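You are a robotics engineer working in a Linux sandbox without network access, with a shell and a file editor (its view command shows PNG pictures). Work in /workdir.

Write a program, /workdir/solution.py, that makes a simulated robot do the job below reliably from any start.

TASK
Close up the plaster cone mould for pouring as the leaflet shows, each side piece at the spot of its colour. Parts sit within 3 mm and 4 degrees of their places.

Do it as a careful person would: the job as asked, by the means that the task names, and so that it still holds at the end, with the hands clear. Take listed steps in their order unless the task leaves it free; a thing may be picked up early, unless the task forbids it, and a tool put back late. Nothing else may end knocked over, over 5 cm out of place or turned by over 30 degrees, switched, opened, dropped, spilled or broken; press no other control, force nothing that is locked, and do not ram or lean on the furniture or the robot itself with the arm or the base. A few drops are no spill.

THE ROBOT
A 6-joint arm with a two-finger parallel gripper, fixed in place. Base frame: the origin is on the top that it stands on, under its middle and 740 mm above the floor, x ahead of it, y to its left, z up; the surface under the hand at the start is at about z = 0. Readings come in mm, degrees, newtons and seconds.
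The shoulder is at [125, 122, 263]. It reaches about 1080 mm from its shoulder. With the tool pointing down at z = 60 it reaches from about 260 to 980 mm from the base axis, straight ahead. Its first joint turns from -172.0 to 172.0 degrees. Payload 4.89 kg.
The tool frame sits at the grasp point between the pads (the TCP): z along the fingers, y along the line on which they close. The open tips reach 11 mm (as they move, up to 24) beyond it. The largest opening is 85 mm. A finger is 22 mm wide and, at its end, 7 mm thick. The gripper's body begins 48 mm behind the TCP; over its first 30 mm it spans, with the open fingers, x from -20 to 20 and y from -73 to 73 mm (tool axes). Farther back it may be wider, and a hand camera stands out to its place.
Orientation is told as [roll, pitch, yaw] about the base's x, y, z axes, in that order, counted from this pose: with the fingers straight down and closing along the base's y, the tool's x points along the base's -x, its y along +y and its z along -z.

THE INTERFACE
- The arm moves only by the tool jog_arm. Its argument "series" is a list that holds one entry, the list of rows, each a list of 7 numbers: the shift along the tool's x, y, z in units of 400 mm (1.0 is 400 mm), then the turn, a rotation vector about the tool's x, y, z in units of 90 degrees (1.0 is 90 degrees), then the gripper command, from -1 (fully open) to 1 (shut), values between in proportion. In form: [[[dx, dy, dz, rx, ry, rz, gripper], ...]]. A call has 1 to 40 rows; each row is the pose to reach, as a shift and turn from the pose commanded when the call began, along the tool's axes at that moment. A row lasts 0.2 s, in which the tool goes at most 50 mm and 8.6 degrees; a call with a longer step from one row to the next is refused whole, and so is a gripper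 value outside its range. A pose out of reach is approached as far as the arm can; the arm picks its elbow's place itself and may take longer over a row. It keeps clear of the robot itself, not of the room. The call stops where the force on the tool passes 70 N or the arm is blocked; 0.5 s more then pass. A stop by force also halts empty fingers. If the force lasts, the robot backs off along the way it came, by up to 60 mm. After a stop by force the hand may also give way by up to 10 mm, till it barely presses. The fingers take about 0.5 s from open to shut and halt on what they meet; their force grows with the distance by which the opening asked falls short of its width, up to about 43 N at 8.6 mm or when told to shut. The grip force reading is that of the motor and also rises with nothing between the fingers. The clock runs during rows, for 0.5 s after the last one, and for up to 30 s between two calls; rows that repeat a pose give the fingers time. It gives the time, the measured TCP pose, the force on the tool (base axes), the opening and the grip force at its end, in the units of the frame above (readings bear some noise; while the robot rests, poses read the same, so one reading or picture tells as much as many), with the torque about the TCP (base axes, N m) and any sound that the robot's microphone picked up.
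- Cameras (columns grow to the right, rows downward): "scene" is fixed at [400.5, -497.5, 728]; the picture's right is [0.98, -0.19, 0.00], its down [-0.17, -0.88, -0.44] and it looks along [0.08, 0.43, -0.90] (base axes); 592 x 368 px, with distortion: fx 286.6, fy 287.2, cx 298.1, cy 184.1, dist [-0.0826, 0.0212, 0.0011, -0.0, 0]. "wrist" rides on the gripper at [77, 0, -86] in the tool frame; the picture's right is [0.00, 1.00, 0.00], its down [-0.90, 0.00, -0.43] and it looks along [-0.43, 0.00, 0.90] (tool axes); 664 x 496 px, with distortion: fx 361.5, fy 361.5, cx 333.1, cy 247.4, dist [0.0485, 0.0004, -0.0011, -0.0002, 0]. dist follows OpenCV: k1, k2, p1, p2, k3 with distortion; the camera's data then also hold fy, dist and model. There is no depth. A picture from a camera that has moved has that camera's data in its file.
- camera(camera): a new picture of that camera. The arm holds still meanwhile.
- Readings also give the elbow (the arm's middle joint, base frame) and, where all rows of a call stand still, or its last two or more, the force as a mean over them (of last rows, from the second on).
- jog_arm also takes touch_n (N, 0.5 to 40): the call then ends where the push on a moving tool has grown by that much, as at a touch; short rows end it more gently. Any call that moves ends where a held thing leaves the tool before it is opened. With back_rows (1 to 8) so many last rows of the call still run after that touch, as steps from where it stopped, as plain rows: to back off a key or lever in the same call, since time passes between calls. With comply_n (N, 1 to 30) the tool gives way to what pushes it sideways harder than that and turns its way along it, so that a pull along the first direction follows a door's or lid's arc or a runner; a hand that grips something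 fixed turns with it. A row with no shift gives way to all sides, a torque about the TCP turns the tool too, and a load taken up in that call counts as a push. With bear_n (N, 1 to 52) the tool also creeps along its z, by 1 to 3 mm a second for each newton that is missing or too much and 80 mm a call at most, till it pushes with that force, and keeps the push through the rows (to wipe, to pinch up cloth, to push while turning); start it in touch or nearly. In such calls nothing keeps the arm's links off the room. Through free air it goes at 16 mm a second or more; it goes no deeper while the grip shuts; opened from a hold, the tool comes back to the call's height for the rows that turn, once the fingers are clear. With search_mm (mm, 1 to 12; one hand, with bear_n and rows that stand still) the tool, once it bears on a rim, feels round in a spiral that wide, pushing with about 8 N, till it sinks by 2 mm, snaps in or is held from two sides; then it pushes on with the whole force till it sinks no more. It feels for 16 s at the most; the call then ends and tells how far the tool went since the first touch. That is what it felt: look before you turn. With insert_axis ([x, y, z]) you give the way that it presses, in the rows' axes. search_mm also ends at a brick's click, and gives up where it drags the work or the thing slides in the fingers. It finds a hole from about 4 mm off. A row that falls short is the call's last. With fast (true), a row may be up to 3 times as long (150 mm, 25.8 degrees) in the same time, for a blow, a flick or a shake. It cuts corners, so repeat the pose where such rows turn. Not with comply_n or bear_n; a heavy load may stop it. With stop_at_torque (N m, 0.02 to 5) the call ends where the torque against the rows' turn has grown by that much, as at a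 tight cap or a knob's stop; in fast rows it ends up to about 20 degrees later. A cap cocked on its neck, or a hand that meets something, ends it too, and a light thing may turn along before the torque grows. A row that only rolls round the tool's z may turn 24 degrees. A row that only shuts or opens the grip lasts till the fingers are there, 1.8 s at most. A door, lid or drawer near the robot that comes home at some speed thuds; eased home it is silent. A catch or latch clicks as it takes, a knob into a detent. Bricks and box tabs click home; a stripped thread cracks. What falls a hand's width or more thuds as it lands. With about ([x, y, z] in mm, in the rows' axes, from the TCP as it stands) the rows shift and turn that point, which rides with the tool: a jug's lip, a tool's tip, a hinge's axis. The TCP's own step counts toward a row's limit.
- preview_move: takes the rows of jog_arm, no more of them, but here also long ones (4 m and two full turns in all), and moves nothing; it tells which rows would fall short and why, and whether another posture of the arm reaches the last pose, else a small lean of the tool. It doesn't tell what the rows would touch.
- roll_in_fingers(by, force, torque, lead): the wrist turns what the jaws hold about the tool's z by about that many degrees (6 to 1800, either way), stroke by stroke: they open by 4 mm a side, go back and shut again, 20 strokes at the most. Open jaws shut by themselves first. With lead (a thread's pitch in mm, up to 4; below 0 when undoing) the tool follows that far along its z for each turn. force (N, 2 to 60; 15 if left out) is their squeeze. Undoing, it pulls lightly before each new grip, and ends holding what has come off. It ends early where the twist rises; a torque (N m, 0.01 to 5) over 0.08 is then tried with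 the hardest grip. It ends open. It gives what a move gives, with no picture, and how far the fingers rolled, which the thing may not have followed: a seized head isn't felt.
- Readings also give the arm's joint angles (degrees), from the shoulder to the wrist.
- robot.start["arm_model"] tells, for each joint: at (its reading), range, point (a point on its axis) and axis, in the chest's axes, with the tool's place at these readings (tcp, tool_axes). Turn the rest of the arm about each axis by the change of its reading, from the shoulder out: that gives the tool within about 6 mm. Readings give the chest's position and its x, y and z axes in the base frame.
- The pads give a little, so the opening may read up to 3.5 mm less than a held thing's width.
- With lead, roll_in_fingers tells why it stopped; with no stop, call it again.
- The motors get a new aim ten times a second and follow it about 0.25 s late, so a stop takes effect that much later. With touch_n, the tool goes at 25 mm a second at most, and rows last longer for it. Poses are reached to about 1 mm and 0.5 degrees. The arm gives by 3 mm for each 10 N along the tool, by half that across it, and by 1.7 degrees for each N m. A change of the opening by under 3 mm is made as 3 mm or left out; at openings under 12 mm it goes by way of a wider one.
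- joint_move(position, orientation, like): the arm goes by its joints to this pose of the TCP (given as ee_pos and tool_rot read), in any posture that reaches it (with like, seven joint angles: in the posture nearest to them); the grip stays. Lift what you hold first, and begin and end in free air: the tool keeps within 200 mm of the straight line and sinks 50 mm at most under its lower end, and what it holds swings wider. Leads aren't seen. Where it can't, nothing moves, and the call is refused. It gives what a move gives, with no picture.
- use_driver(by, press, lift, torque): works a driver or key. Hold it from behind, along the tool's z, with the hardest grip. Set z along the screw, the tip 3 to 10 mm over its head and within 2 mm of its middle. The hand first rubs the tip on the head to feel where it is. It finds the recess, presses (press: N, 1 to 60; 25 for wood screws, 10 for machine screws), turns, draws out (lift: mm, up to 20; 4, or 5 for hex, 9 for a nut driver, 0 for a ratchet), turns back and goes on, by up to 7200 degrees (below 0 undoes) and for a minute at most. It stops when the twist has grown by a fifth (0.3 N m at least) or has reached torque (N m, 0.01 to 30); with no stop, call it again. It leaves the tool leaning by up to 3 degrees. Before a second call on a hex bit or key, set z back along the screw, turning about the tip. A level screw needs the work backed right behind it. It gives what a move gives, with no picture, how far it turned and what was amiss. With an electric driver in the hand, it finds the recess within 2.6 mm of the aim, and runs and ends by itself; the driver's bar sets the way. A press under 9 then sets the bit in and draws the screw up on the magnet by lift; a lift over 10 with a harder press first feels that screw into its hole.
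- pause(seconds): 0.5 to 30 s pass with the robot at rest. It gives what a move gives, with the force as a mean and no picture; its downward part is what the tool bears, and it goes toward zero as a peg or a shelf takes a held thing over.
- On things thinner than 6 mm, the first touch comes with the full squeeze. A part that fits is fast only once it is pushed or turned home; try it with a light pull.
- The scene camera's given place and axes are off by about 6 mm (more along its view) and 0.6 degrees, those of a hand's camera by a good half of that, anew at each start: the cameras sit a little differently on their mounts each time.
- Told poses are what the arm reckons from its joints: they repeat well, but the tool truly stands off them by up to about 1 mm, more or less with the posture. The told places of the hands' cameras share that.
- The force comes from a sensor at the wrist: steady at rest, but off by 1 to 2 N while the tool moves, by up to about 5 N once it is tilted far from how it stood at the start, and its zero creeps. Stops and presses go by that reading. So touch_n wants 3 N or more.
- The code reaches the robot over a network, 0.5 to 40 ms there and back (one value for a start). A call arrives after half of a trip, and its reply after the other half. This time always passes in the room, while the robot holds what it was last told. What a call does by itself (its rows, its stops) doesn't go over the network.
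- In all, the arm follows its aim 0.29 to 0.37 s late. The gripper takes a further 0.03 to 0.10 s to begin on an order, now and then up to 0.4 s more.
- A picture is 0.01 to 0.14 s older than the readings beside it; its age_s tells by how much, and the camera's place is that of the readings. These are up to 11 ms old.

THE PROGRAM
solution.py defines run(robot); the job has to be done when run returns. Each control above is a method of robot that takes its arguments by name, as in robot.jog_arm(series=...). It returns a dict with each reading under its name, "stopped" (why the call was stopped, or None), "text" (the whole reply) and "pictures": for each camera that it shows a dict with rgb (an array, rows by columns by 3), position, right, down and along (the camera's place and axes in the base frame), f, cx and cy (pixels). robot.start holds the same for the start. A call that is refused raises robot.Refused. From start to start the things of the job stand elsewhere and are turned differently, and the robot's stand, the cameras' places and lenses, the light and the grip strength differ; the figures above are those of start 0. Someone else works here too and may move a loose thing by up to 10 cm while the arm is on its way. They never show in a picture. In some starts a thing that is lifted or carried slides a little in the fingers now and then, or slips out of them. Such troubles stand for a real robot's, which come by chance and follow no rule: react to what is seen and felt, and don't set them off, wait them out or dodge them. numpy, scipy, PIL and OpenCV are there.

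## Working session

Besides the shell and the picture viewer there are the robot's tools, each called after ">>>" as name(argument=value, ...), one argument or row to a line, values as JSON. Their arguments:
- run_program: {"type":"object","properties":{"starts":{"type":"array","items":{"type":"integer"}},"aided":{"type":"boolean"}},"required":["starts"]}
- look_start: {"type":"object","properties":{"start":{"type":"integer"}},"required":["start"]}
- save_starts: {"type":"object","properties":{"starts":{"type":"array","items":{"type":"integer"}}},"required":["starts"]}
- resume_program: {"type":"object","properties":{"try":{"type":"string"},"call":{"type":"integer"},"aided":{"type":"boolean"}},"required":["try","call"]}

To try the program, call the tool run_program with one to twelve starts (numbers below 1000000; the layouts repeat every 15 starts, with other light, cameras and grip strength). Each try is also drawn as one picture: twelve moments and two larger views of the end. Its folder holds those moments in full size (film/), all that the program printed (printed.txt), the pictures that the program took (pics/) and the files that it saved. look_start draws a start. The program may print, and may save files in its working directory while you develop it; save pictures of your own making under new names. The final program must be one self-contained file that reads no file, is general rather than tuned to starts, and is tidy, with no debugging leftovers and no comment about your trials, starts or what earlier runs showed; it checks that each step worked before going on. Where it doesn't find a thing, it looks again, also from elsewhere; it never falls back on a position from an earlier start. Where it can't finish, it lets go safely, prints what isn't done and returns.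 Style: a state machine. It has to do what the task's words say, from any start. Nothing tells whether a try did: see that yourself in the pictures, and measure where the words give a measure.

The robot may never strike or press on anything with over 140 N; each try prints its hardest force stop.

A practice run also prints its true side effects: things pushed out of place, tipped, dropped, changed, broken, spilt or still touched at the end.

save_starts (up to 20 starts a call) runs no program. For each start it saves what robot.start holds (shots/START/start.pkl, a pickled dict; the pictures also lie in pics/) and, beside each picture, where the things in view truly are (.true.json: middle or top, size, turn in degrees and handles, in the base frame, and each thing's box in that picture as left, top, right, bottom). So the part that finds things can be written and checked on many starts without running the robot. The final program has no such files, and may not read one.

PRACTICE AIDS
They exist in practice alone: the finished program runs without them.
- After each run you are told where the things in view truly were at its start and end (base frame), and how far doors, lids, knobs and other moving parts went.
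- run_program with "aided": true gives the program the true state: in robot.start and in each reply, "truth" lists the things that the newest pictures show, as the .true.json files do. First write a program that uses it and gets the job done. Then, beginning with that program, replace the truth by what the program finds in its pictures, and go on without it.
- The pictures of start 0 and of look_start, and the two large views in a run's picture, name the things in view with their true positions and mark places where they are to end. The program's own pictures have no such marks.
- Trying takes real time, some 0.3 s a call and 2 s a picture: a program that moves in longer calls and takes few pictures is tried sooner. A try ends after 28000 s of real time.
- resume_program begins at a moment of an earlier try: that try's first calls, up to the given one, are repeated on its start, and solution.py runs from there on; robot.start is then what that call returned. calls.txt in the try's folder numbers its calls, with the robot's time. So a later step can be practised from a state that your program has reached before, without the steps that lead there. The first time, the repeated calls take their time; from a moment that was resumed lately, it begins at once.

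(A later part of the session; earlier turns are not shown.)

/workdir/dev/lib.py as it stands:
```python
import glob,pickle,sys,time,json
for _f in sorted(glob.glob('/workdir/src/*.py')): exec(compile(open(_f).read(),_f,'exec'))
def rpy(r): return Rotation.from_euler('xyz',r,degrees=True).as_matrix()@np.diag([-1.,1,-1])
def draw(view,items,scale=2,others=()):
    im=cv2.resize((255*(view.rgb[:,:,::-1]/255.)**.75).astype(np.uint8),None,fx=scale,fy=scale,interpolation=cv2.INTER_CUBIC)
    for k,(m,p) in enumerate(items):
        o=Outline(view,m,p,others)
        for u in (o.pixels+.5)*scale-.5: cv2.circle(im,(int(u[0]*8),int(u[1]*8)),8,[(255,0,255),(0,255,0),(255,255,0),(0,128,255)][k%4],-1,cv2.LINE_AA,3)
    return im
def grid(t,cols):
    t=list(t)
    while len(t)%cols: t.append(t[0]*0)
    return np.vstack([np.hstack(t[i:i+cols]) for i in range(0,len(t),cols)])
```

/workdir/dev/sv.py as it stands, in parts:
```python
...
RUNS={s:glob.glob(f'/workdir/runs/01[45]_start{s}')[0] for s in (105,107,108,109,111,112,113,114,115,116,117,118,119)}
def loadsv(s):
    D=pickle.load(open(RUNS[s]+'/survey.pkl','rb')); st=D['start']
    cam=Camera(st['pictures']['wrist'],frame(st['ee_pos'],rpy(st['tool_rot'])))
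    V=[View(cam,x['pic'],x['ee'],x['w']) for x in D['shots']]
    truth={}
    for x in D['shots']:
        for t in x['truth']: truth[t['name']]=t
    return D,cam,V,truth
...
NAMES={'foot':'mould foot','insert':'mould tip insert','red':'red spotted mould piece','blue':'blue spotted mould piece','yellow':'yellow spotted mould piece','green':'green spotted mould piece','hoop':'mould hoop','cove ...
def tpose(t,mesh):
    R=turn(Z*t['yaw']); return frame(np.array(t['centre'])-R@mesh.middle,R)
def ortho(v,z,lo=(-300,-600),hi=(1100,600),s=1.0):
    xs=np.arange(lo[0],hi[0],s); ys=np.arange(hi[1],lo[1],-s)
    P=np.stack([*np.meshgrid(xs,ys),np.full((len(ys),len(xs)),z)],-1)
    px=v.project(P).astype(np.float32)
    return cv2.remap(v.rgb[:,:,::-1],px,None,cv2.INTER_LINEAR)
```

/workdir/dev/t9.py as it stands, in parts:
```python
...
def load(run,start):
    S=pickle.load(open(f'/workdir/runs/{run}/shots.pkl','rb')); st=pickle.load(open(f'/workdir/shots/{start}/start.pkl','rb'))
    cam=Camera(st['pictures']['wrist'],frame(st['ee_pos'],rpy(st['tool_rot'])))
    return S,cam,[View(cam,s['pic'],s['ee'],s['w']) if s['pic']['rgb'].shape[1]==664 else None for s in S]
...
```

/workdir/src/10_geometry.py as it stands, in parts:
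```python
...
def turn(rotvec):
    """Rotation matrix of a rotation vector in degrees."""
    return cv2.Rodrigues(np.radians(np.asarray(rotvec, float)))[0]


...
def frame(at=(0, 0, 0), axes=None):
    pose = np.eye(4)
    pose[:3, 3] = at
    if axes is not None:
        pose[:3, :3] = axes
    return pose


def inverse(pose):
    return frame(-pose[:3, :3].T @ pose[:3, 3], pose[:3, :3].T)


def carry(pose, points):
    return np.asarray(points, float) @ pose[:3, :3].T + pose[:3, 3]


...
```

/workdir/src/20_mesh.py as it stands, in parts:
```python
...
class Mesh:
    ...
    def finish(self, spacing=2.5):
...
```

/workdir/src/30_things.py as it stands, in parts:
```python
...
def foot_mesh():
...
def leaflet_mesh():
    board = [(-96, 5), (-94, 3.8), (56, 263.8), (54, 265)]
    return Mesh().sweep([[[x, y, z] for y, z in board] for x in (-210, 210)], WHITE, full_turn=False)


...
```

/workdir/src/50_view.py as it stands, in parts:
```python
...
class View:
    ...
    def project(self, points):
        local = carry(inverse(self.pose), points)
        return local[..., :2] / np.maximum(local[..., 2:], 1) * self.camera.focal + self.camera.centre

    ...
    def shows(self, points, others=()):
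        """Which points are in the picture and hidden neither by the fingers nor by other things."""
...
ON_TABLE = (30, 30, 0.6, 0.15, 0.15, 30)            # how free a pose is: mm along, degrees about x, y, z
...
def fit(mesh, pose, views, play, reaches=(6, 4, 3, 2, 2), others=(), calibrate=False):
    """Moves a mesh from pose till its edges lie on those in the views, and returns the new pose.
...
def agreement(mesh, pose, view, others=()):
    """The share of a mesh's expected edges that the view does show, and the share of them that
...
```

View /workdir/dev/img/z.png

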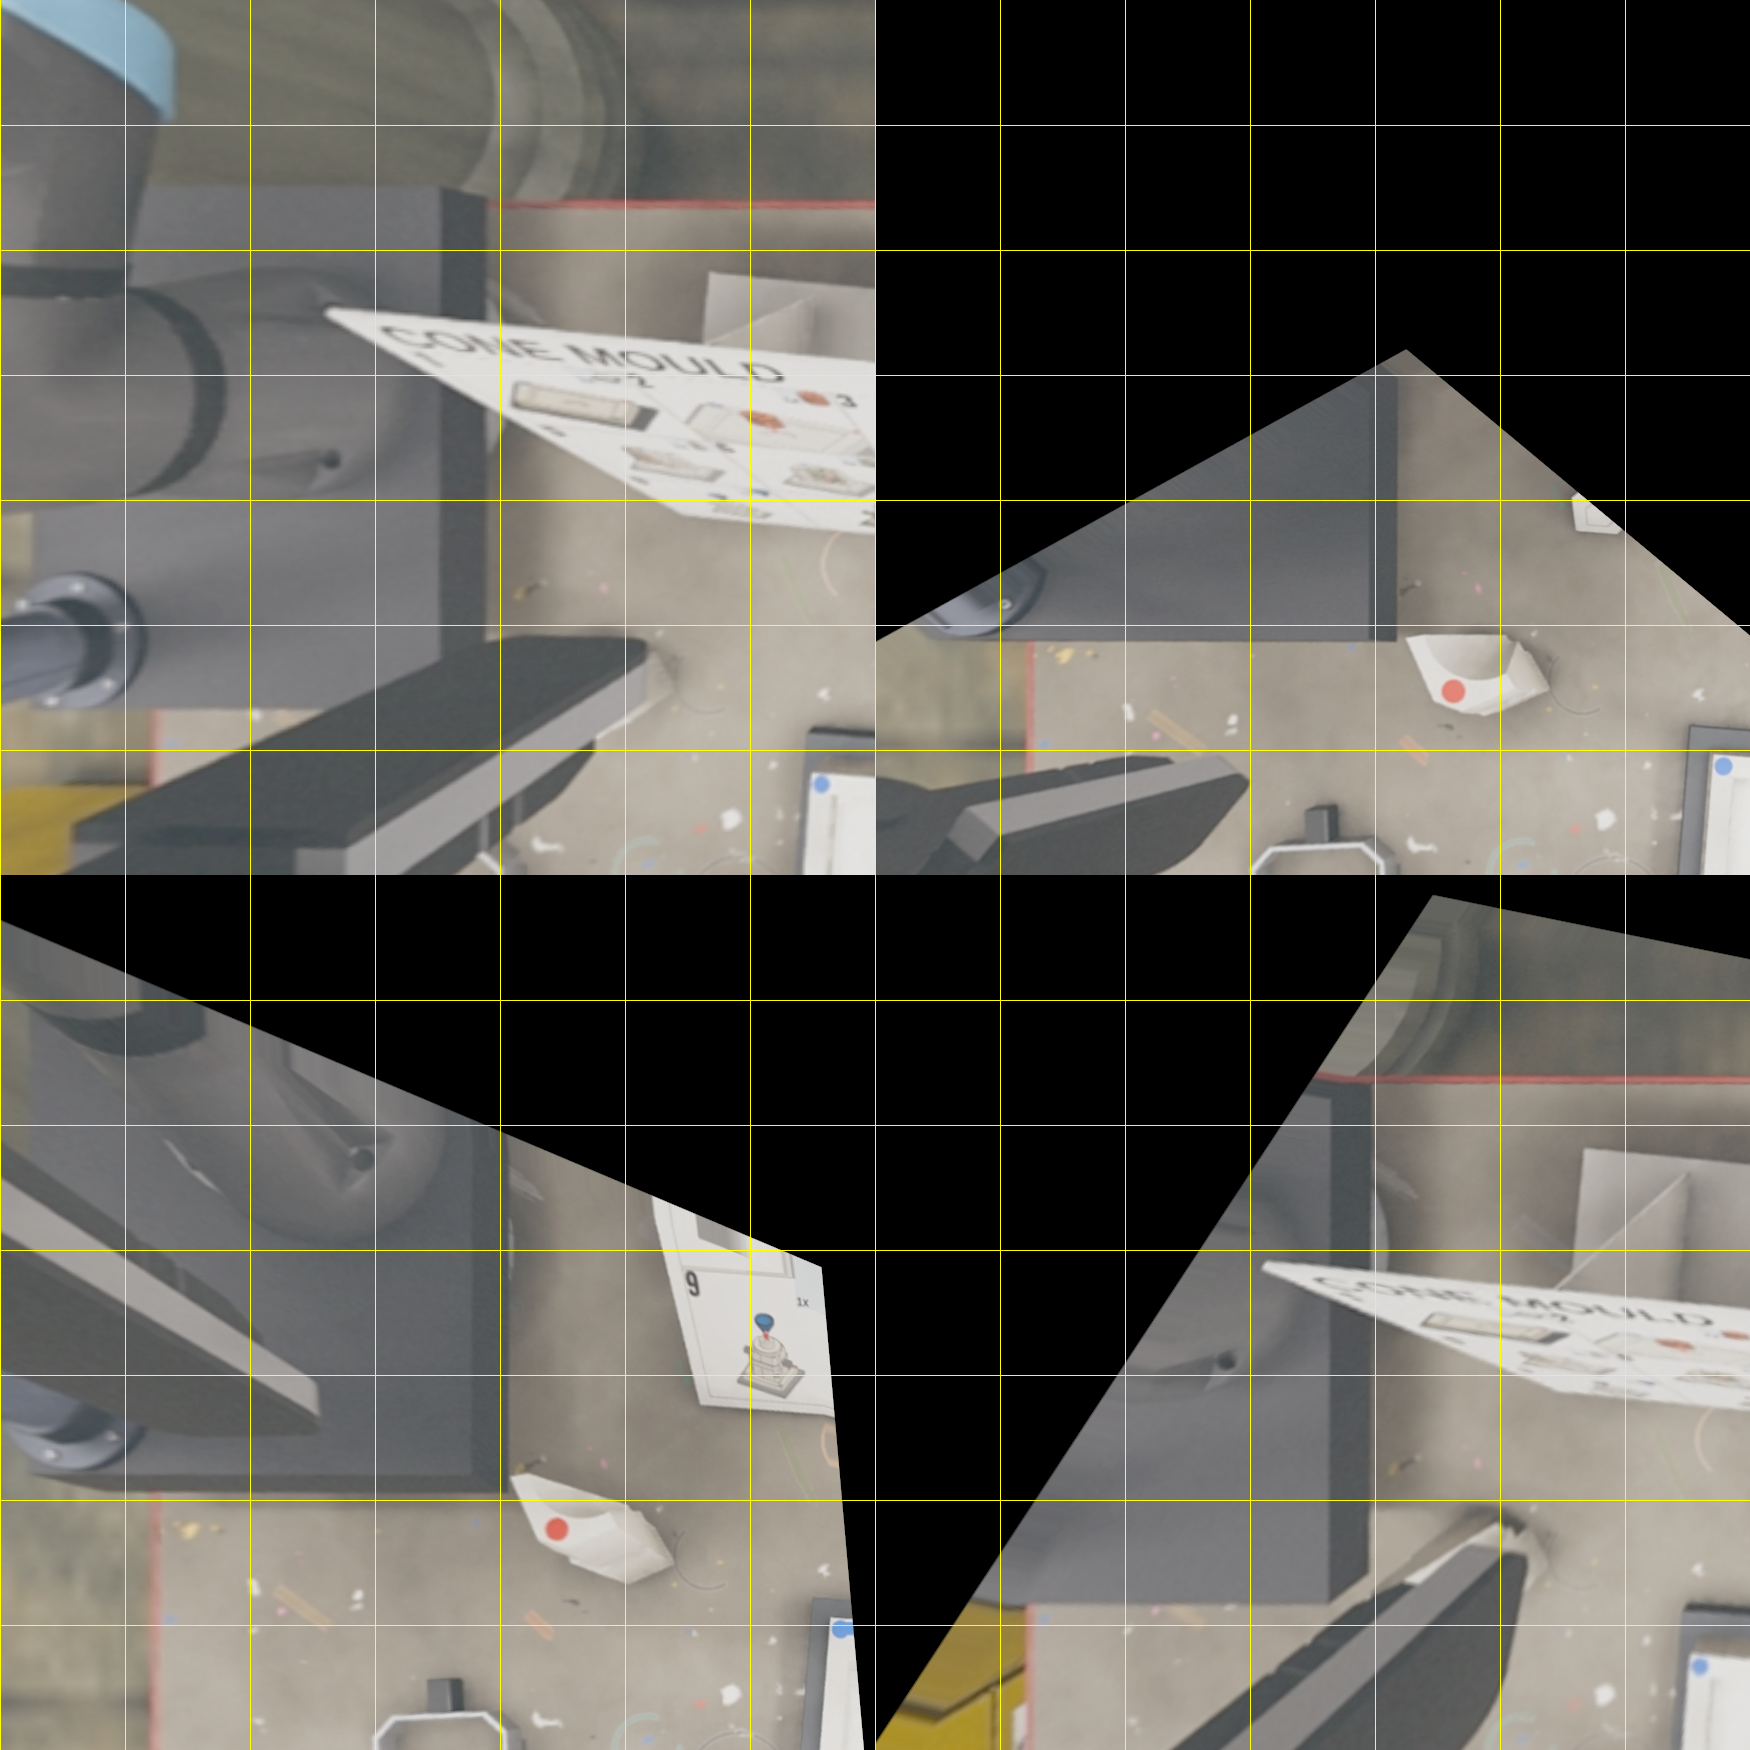

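```bash
cd /workdir/dev && cat > t11.py <<'EOF'
from sv import *
D,cam,V,truth=loadsv(113)
foot=foot_mesh().finish()
p=fit(foot,tpose(truth['mould foot'],foot),V,ON_TABLE,(12,10,8,6,4,3,2,2),calibrate=True)
for name,xs,k in (('top x',{3:52,7:95,8:77,2:63},0),('bot x',{3:88,7:117,8:108,2:95},0),('top y',{3:-266,8:-180,2:-283},1),('bot y',{7:-212,8:-194},1)):
    A=[];b=[]
    for i,x in xs.items():
        e=V[i].eye; A.append([1,-(e[k]-x)/e[2]]); b.append(x)
    print(name,np.linalg.lstsq(np.array(A),np.array(b),rcond=None)[:2])
t=[]
for i in (3,7,8,2):
    im=(255*(V[i].rgb[:,:,::-1]/255.)**.5).astype(np.uint8); t.append(cv2.resize(im,None,fx=1.4,fy=1.4,interpolation=cv2.INTER_CUBIC))
cv2.imwrite('img/z.png',grid(t,2))
EOF
python t11.py
```

```text
top x (array([151.17113245, 100.64713685]), array([0.64679756]))
bot x (array([153.3070193,  70.4501202]), array([3.33209349]))
top y (array([-216.27299502,  100.03984894]), array([0.39229651]))
bot y (array([-215.05816341,   63.74095439]), array([], dtype=float64))
```

View /workdir/dev/img/z.png

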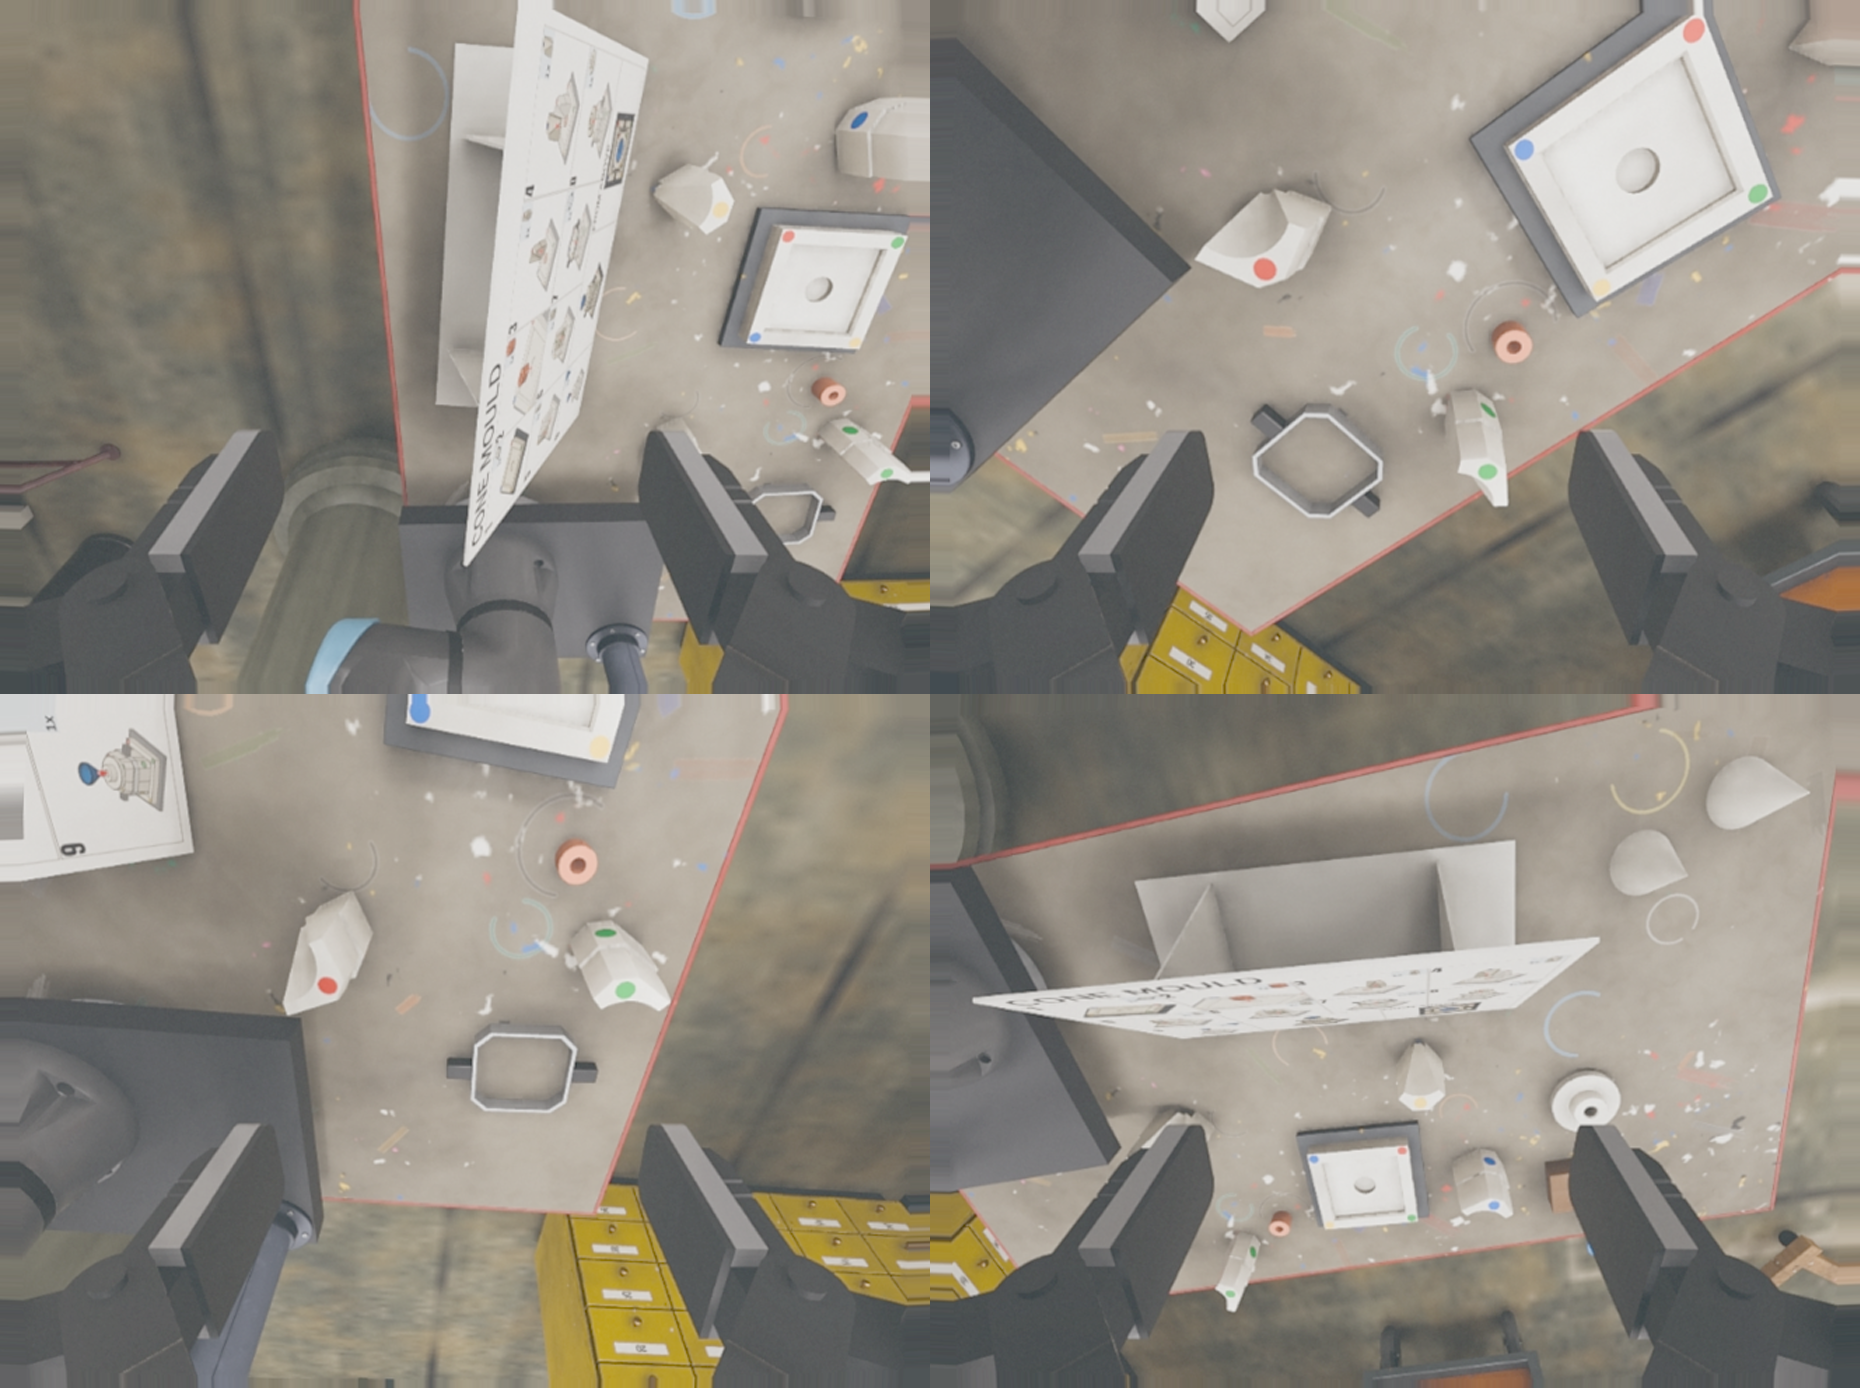

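```bash
cd /workdir/dev && cat > t12.py <<'EOF'
from sv import *
t=[]
for s in RUNS:
    D,cam,V,truth=loadsv(s)
    acc=[]
    for v in V:
        im=ortho(v,100,(-300,-400),(300,400),1.6); acc.append(im)
    # choose view showing most of plate region
    P=np.array([[x,y,100] for x in range(-150,151,30) for y in range(-220,200,30)])
    k=np.argmax([v.shows(P).sum() for v in V]); im=(255*(acc[k]/255.)**.5).astype(np.uint8)
    f=lambda x,y:(int((x+300)/1.6),int((400-y)/1.6))
    cv2.rectangle(im,f(-152,-216),f(152,135),(0,255,255),1); cv2.putText(im,str(s),(5,20),0,.7,(0,255,255),2)
    t.append(im)
cv2.imwrite('img/z.png',grid(t,5))
import os
for s in range(15):
    T={}
    for f in glob.glob(f'/workdir/shots/{s}/pics/*.true.json'):
        J=json.load(open(f)); J=J if isinstance(J,list) else J.get('things',J)
        for x in J: T[x['name']]=x
    print(s,' '.join(f"{n}:{T[m]['centre'][0]:.0f},{T[m]['centre'][1]:.0f}" for n,m in NAMES.items() if m in T))
EOF
python t12.py
```

```text
0 foot:436,-413 insert:771,-205 red:269,-304 blue:596,-445 yellow:690,-259 green:290,-435 hoop:91,-403 cover:926,-334 funnel:602,-262 leaflet:437,-30 cast:870,-10
1 foot:532,31 insert:759,230 red:355,-22 blue:715,102 yellow:572,258 green:523,-179 hoop:301,-191 cover:714,331 funnel:844,194 leaflet:385,317 block:805,155
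2 foot:564,-454 insert:525,-270 red:452,-306 blue:645,-255 yellow:784,-253 green:324,-389 hoop:168,-430 cover:932,-220 funnel:890,-434 leaflet:481,-34 block:770,-435
3 foot:284,296 insert:416,544 red:319,124 blue:310,505 yellow:194,570 green:450,242 hoop:256,-19 cover:255,760 funnel:440,462 leaflet:-20,434 block:385,670
4 foot:455,-359 insert:366,-508 red:238,-258 blue:658,-312 yellow:570,-203 green:290,-424 hoop:74,-414 cover:826,-319 funnel:732,-136 leaflet:438,-44 cast:970,40
5 foot:454,-380 insert:482,-204 red:256,-241 blue:620,-340 yellow:653,-248 green:259,-448 hoop:115,-341 cover:661,-455 funnel:901,-343 leaflet:528,-41
6 foot:555,-29 insert:641,171 red:343,-91 blue:734,96 yellow:616,247 green:465,-192 hoop:297,-267 cover:803,412 funnel:906,196
7 foot:486,-350 insert:436,-213 red:337,-186 blue:690,-232 yellow:549,-179 green:314,-443 hoop:185,-270 cover:802,-273 funnel:665,-368
8 foot:428,-369 insert:282,-430 red:202,-233 blue:591,-384 yellow:536,-200 green:207,-471 hoop:67,-419 cover:743,-301 funnel:752,-512 leaflet:467,-34 cast:820,-10
9 foot:524,-239 insert:461,-456 red:307,-326 blue:573,-389 yellow:676,-322 green:386,-436 hoop:141,-330 cover:900,-158 funnel:606,-483 leaflet:450,4 cast:870,40
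10 foot:510,-300 insert:551,-492 red:343,-276 blue:659,-460 yellow:669,-221 green:465,-451 hoop:101,-331 cover:889,-231 funnel:856,-406 leaflet:463,-54 cast:970,40
11 foot:437,-337 insert:740,-204 red:397,-161 blue:525,-171 yellow:726,-79 green:226,-226 hoop:150,-379 cover:858,-205 funnel:633,-345 leaflet:450,15 cast:970,90
12 foot:484,-378 insert:447,-242 red:323,-206 blue:682,-333 yellow:735,-106 green:279,-381 hoop:106,-311 cover:914,-382 funnel:707,-457 leaflet:459,-13 block:770,-385
13 foot:271,472 insert:427,518 red:232,265 blue:307,664 yellow:226,637 green:336,244 hoop:357,45 cover:185,800 funnel:442,702
14 foot:476,-355 insert:241,-408 red:274,-262 blue:627,-353 yellow:650,-205 green:313,-418 hoop:102,-355 cover:889,-336 funnel:741,-263 leaflet:454,-32
```

View /workdir/dev/img/z.png

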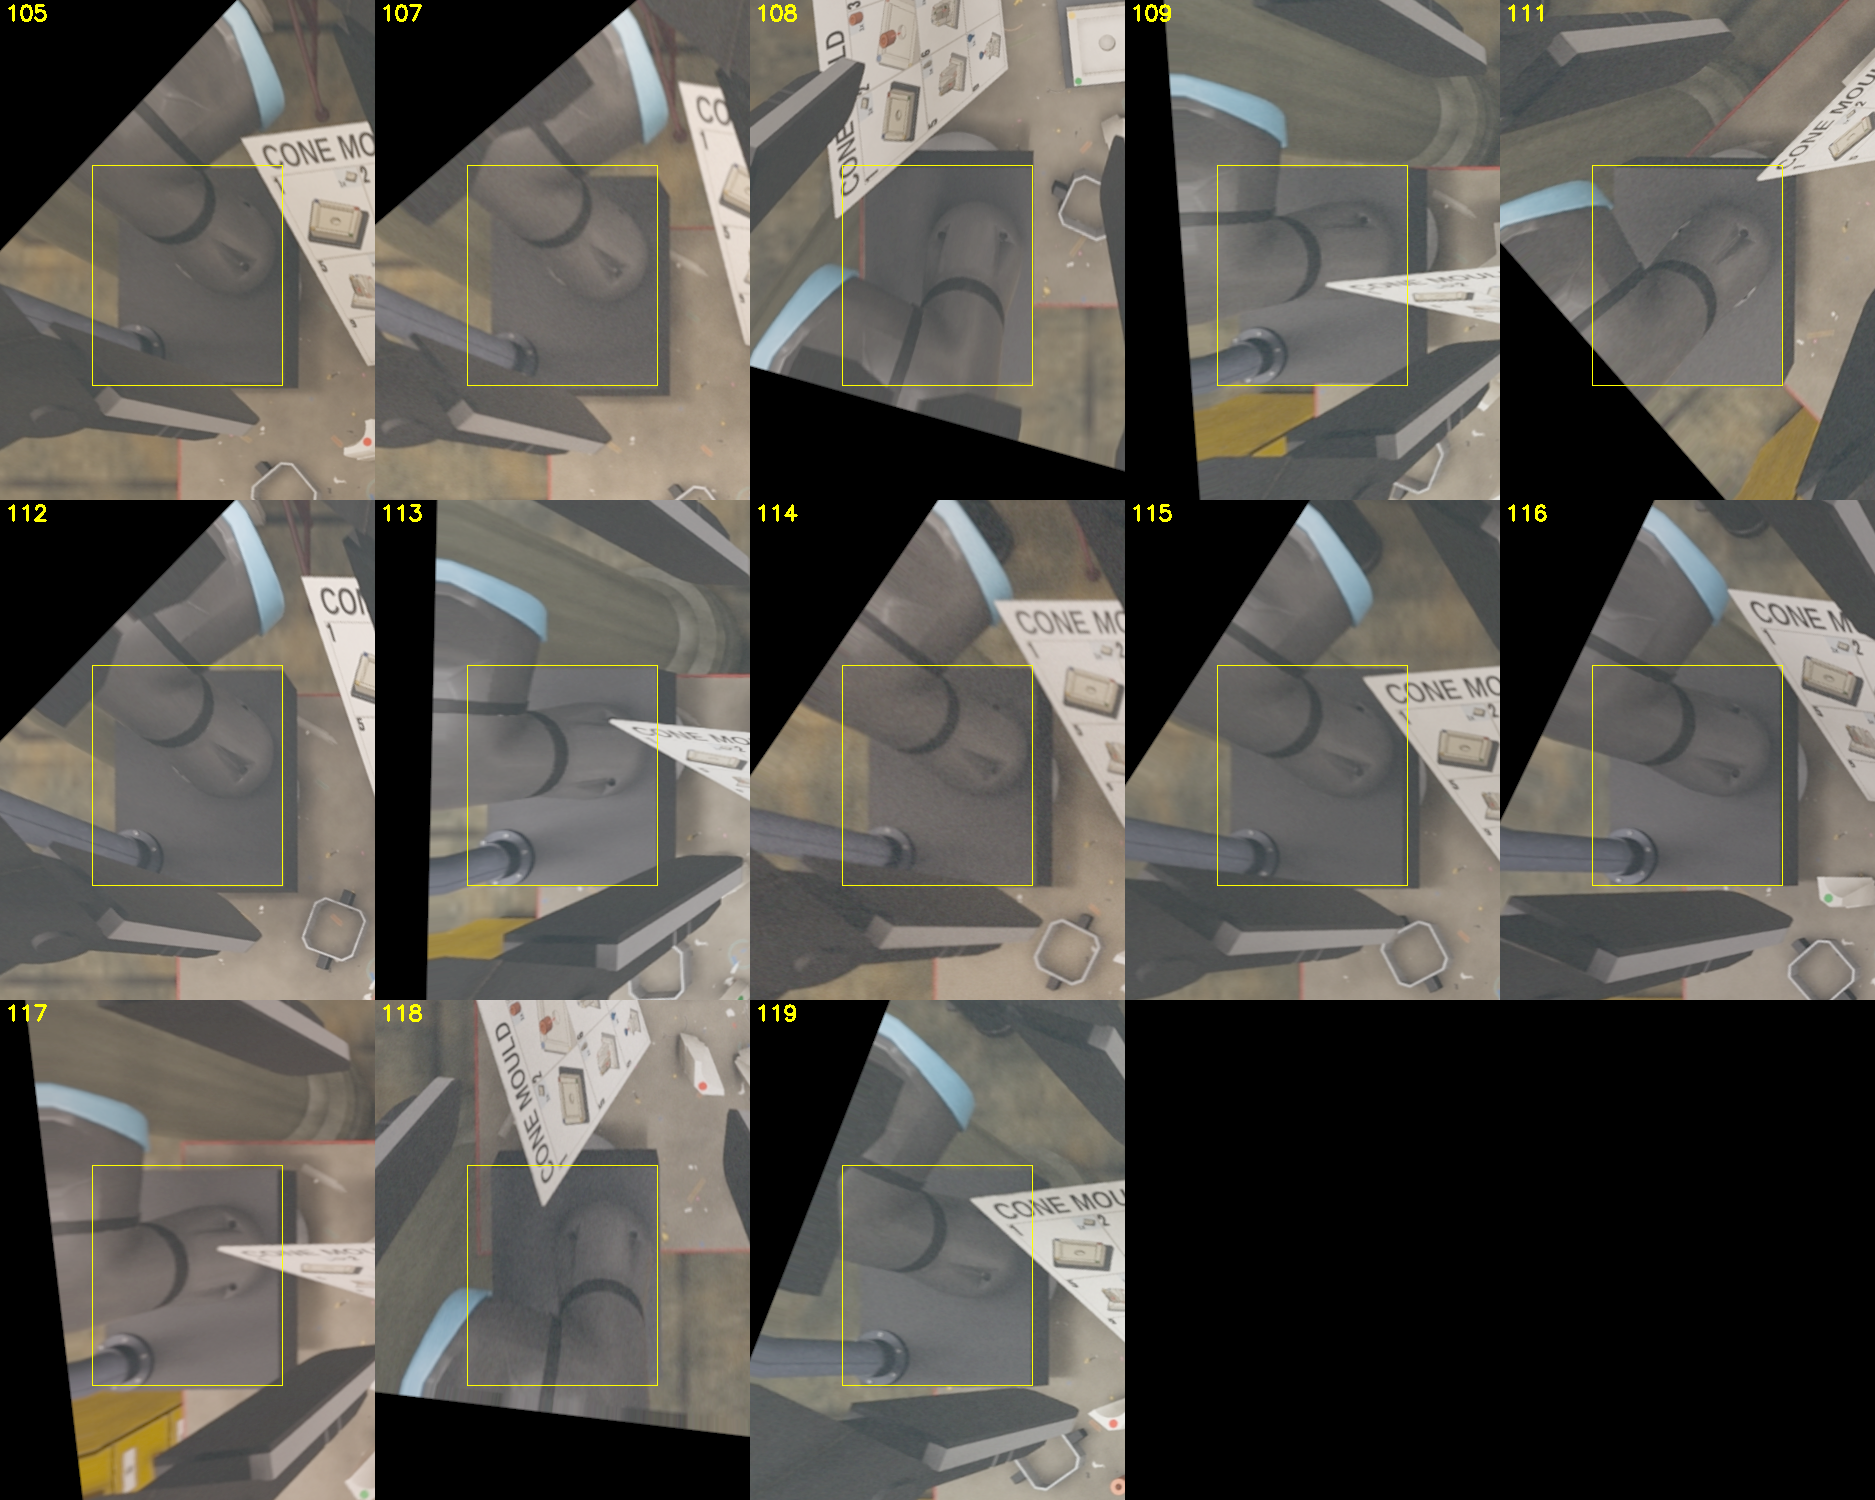

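```bash
cd /workdir/dev && cat > t13.py <<'EOF'
from sv import *
out=[]
for s,idx in ((113,(2,3)),(109,(2,3)),(111,(2,3))):
    D,cam,V,truth=loadsv(s)
    foot=foot_mesh().finish()
    p=fit(foot,tpose(truth['mould foot'],foot),V,ON_TABLE,(12,10,8,6,4,3,2,2),calibrate=True)
    L=leaflet_mesh().finish(6)
    tr=[t for t in D['shots'][2]['truth']+D['shots'][1]['truth'] if t['name']=='leaflet'][0]
    lp=frame([*tr['centre'][:2],0],turn(Z*tr['yaw']))
    lp2=fit(L,lp,V[:4],ON_TABLE,(8,6,4,3,2,2)); print(tr, (inverse(lp)@lp2)[:3,3].round(1), [np.round(agreement(L,lp2,v),2) for v in V[:4]])
    for i in idx:
        v=V[i]; us=np.arange(-260,260,.6); vs=np.arange(180,-140,-.6)
        P=np.stack([*np.meshgrid(us,vs),np.full((len(vs),len(us)),3)],-1)
        im=cv2.remap(v.rgb[:,:,::-1],v.project(carry(lp2,P)).astype(np.float32),None,cv2.INTER_LINEAR); im=(255*(im/255.)**.6).astype(np.uint8)
        for k in range(-250,260,50): cv2.line(im,(int((k+260)/.6),0),(int((k+260)/.6),900),(0,255,255),1)
        for k in range(-100,180,50): cv2.line(im,(0,int((180-k)/.6)),(900,int((180-k)/.6)),(0,255,255),1)
        out.append(im); print('  eye',carry(inverse(lp2),v.eye).round())
cv2.imwrite('img/z.png',grid(out,2))
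EOF
python t13.py
```

```text
{'name': 'leaflet', 'centre': [467.0, -34.0, 133.0], 'size': [420.0, 193.0, 265.0], 'yaw': -6.0, 'tilt': 0, 'foot_top_z': [0.0, 265.0]} [ 2.5 -2.  -1. ] [array([0.68, 0.53]), array([0.7 , 0.59]), array([0.69, 1.  ]), array([0.7 , 0.96])]
  eye [ 89. 148. 588.]
  eye [155.  76. 587.]Traceback (most recent call last):
  File "/workdir/dev/t13.py", line 8, in <module>
    tr=[t for t in D['shots'][2]['truth']+D['shots'][1]['truth'] if t['name']=='leaflet'][0]
       ~~~~~~~~~~~~~~~~~~~~~~~~~~~~~~~~~~~~~~~~~~~~~~~~~~~~~~~~~~~~~~~~~~~~~~~~~~~~~~~~~~^^^
IndexError: list index out of range
```

View /workdir/dev/img/z.png

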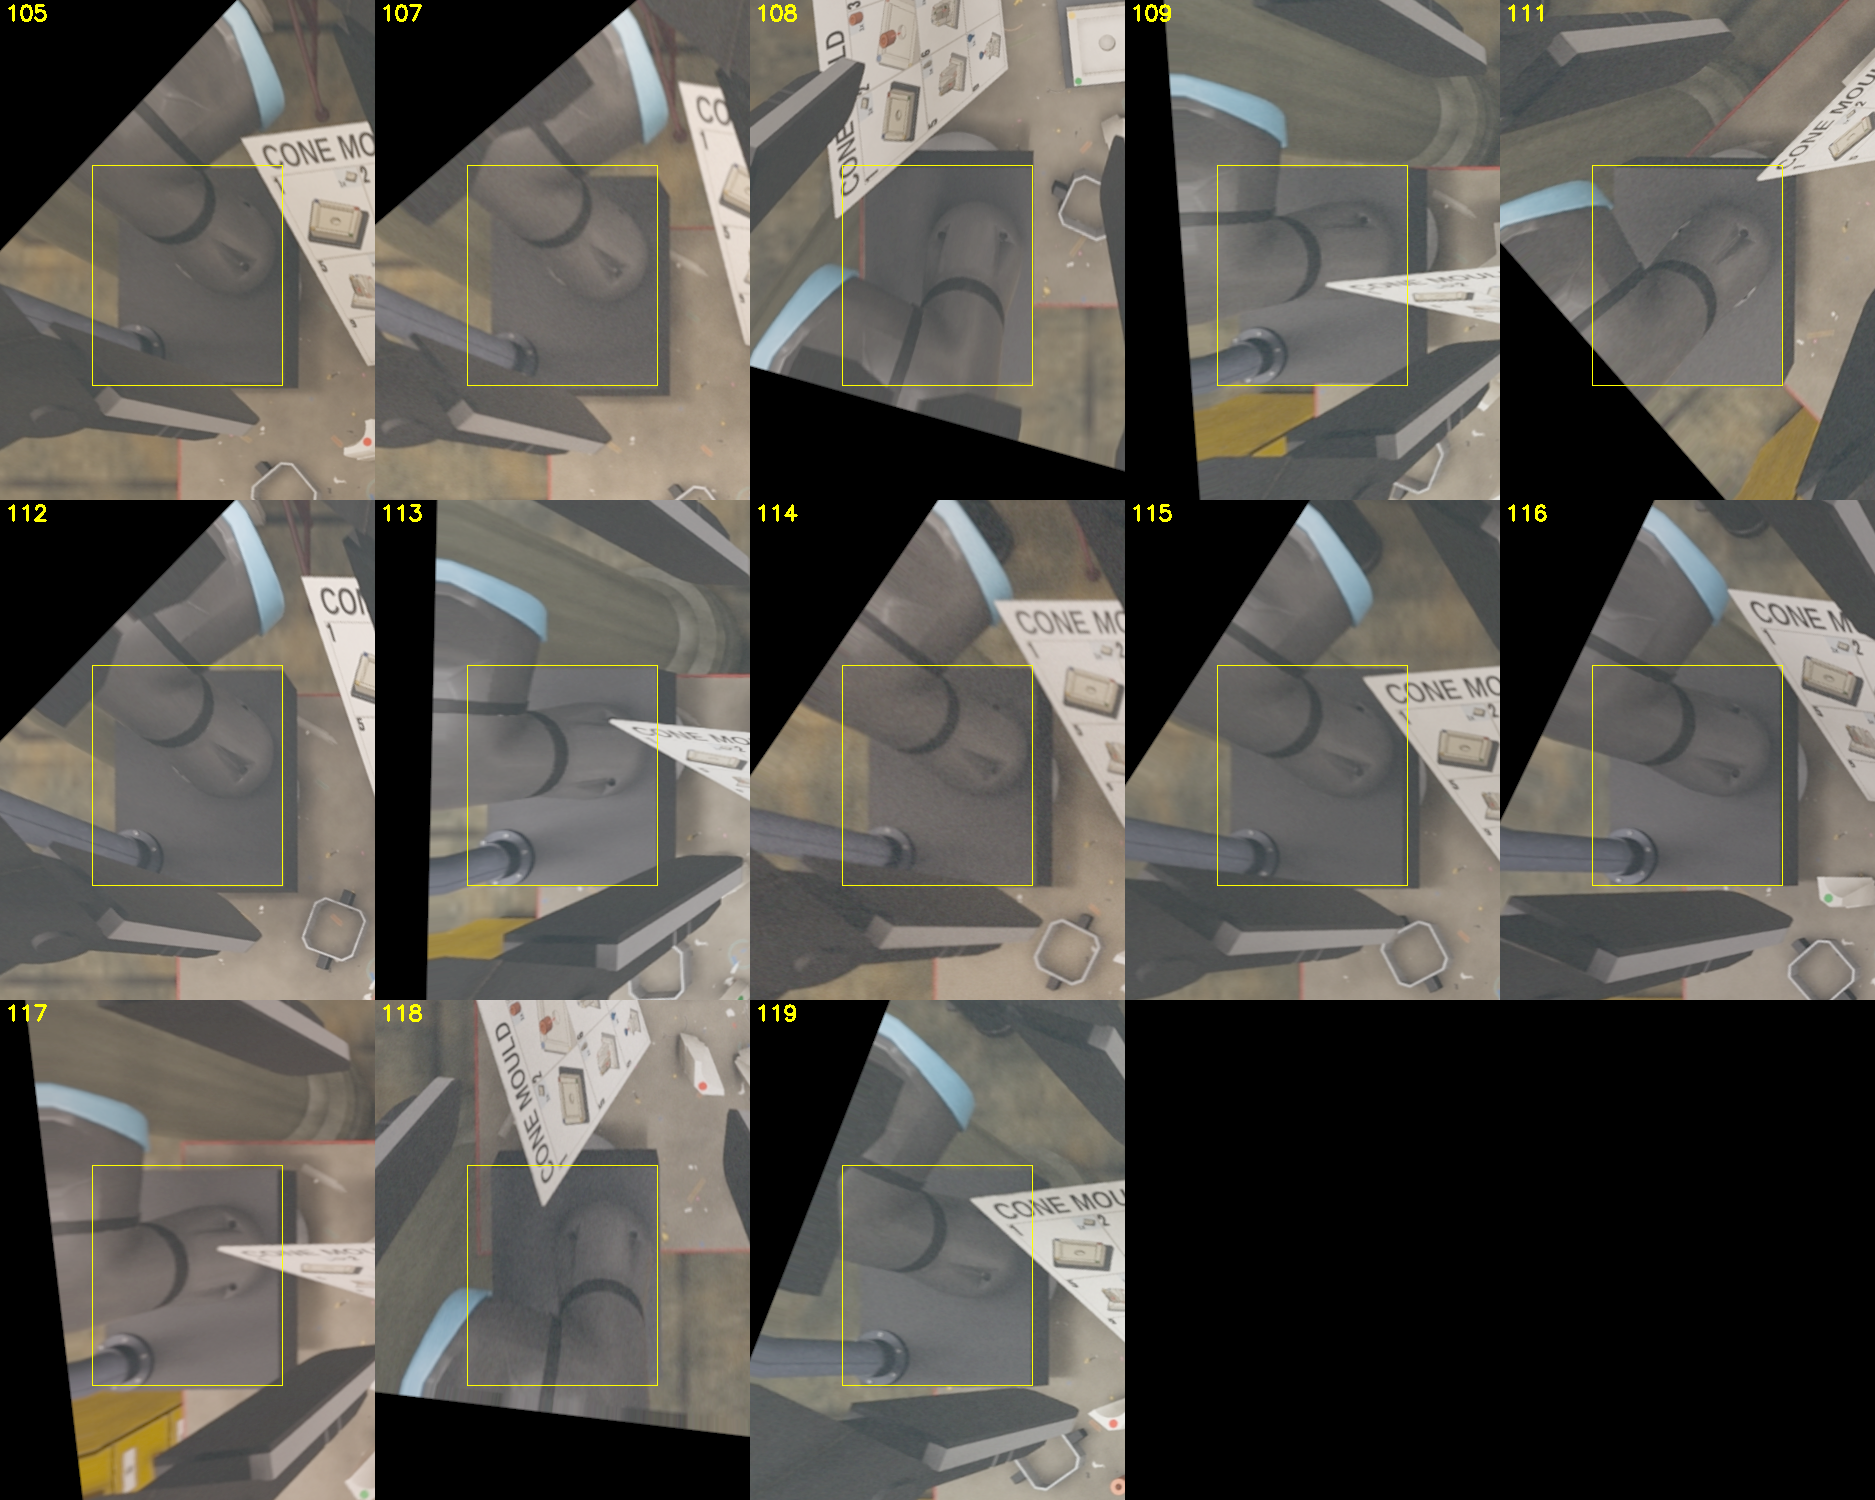

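```bash
cd /workdir/dev && sed -i "s/tr=\[t for t in D.*/tr=[t for x in D['shots'] for t in x['truth'] if t['name']=='leaflet'][0]/" t13.py && sed -i "s/cv2.imwrite('img\/z.png',grid(out,2))/cv2.imwrite('img\/z.png',cv2.resize(grid(out,2),None,fx=.75,fy=.75,interpolation=cv2.INTER_AREA))/" t13.py && python t13.py
```

```text
{'name': 'leaflet', 'centre': [467.0, -34.0, 133.0], 'size': [420.0, 193.0, 265.0], 'yaw': -6.0, 'tilt': 0, 'foot_top_z': [0.0, 265.0]} [ 2.5 -2.  -1. ] [array([0.68, 0.53]), array([0.7 , 0.59]), array([0.69, 1.  ]), array([0.7 , 0.96])]
  eye [ 89. 148. 588.]
  eye [155.  76. 587.]
{'name': 'leaflet', 'centre': [438.0, -44.0, 133.0], 'size': [420.0, 193.0, 265.0], 'yaw': 6.0, 'tilt': 0, 'foot_top_z': [0.0, 265.0]} [ 0.8 -1.2 -1.6] [array([0.81, 0.32]), array([0.73, 0.57]), array([0.68, 1.  ]), array([0.74, 0.95])]
  eye [138. 186. 590.]
  eye [199. 108. 589.]
{'name': 'leaflet', 'centre': [412.0, 328.0, 133.0], 'size': [420.0, 193.0, 265.0], 'yaw': 46.0, 'tilt': 0, 'foot_top_z': [0.0, 265.0]} [ 0.2 -2.9  0.2] [array([0.64, 0.88]), array([0.68, 0.68]), array([0.7, 1. ]), array([0.68, 0.69])]
  eye [ 32.  95. 584.]
  eye [ 91.  18. 584.]
```

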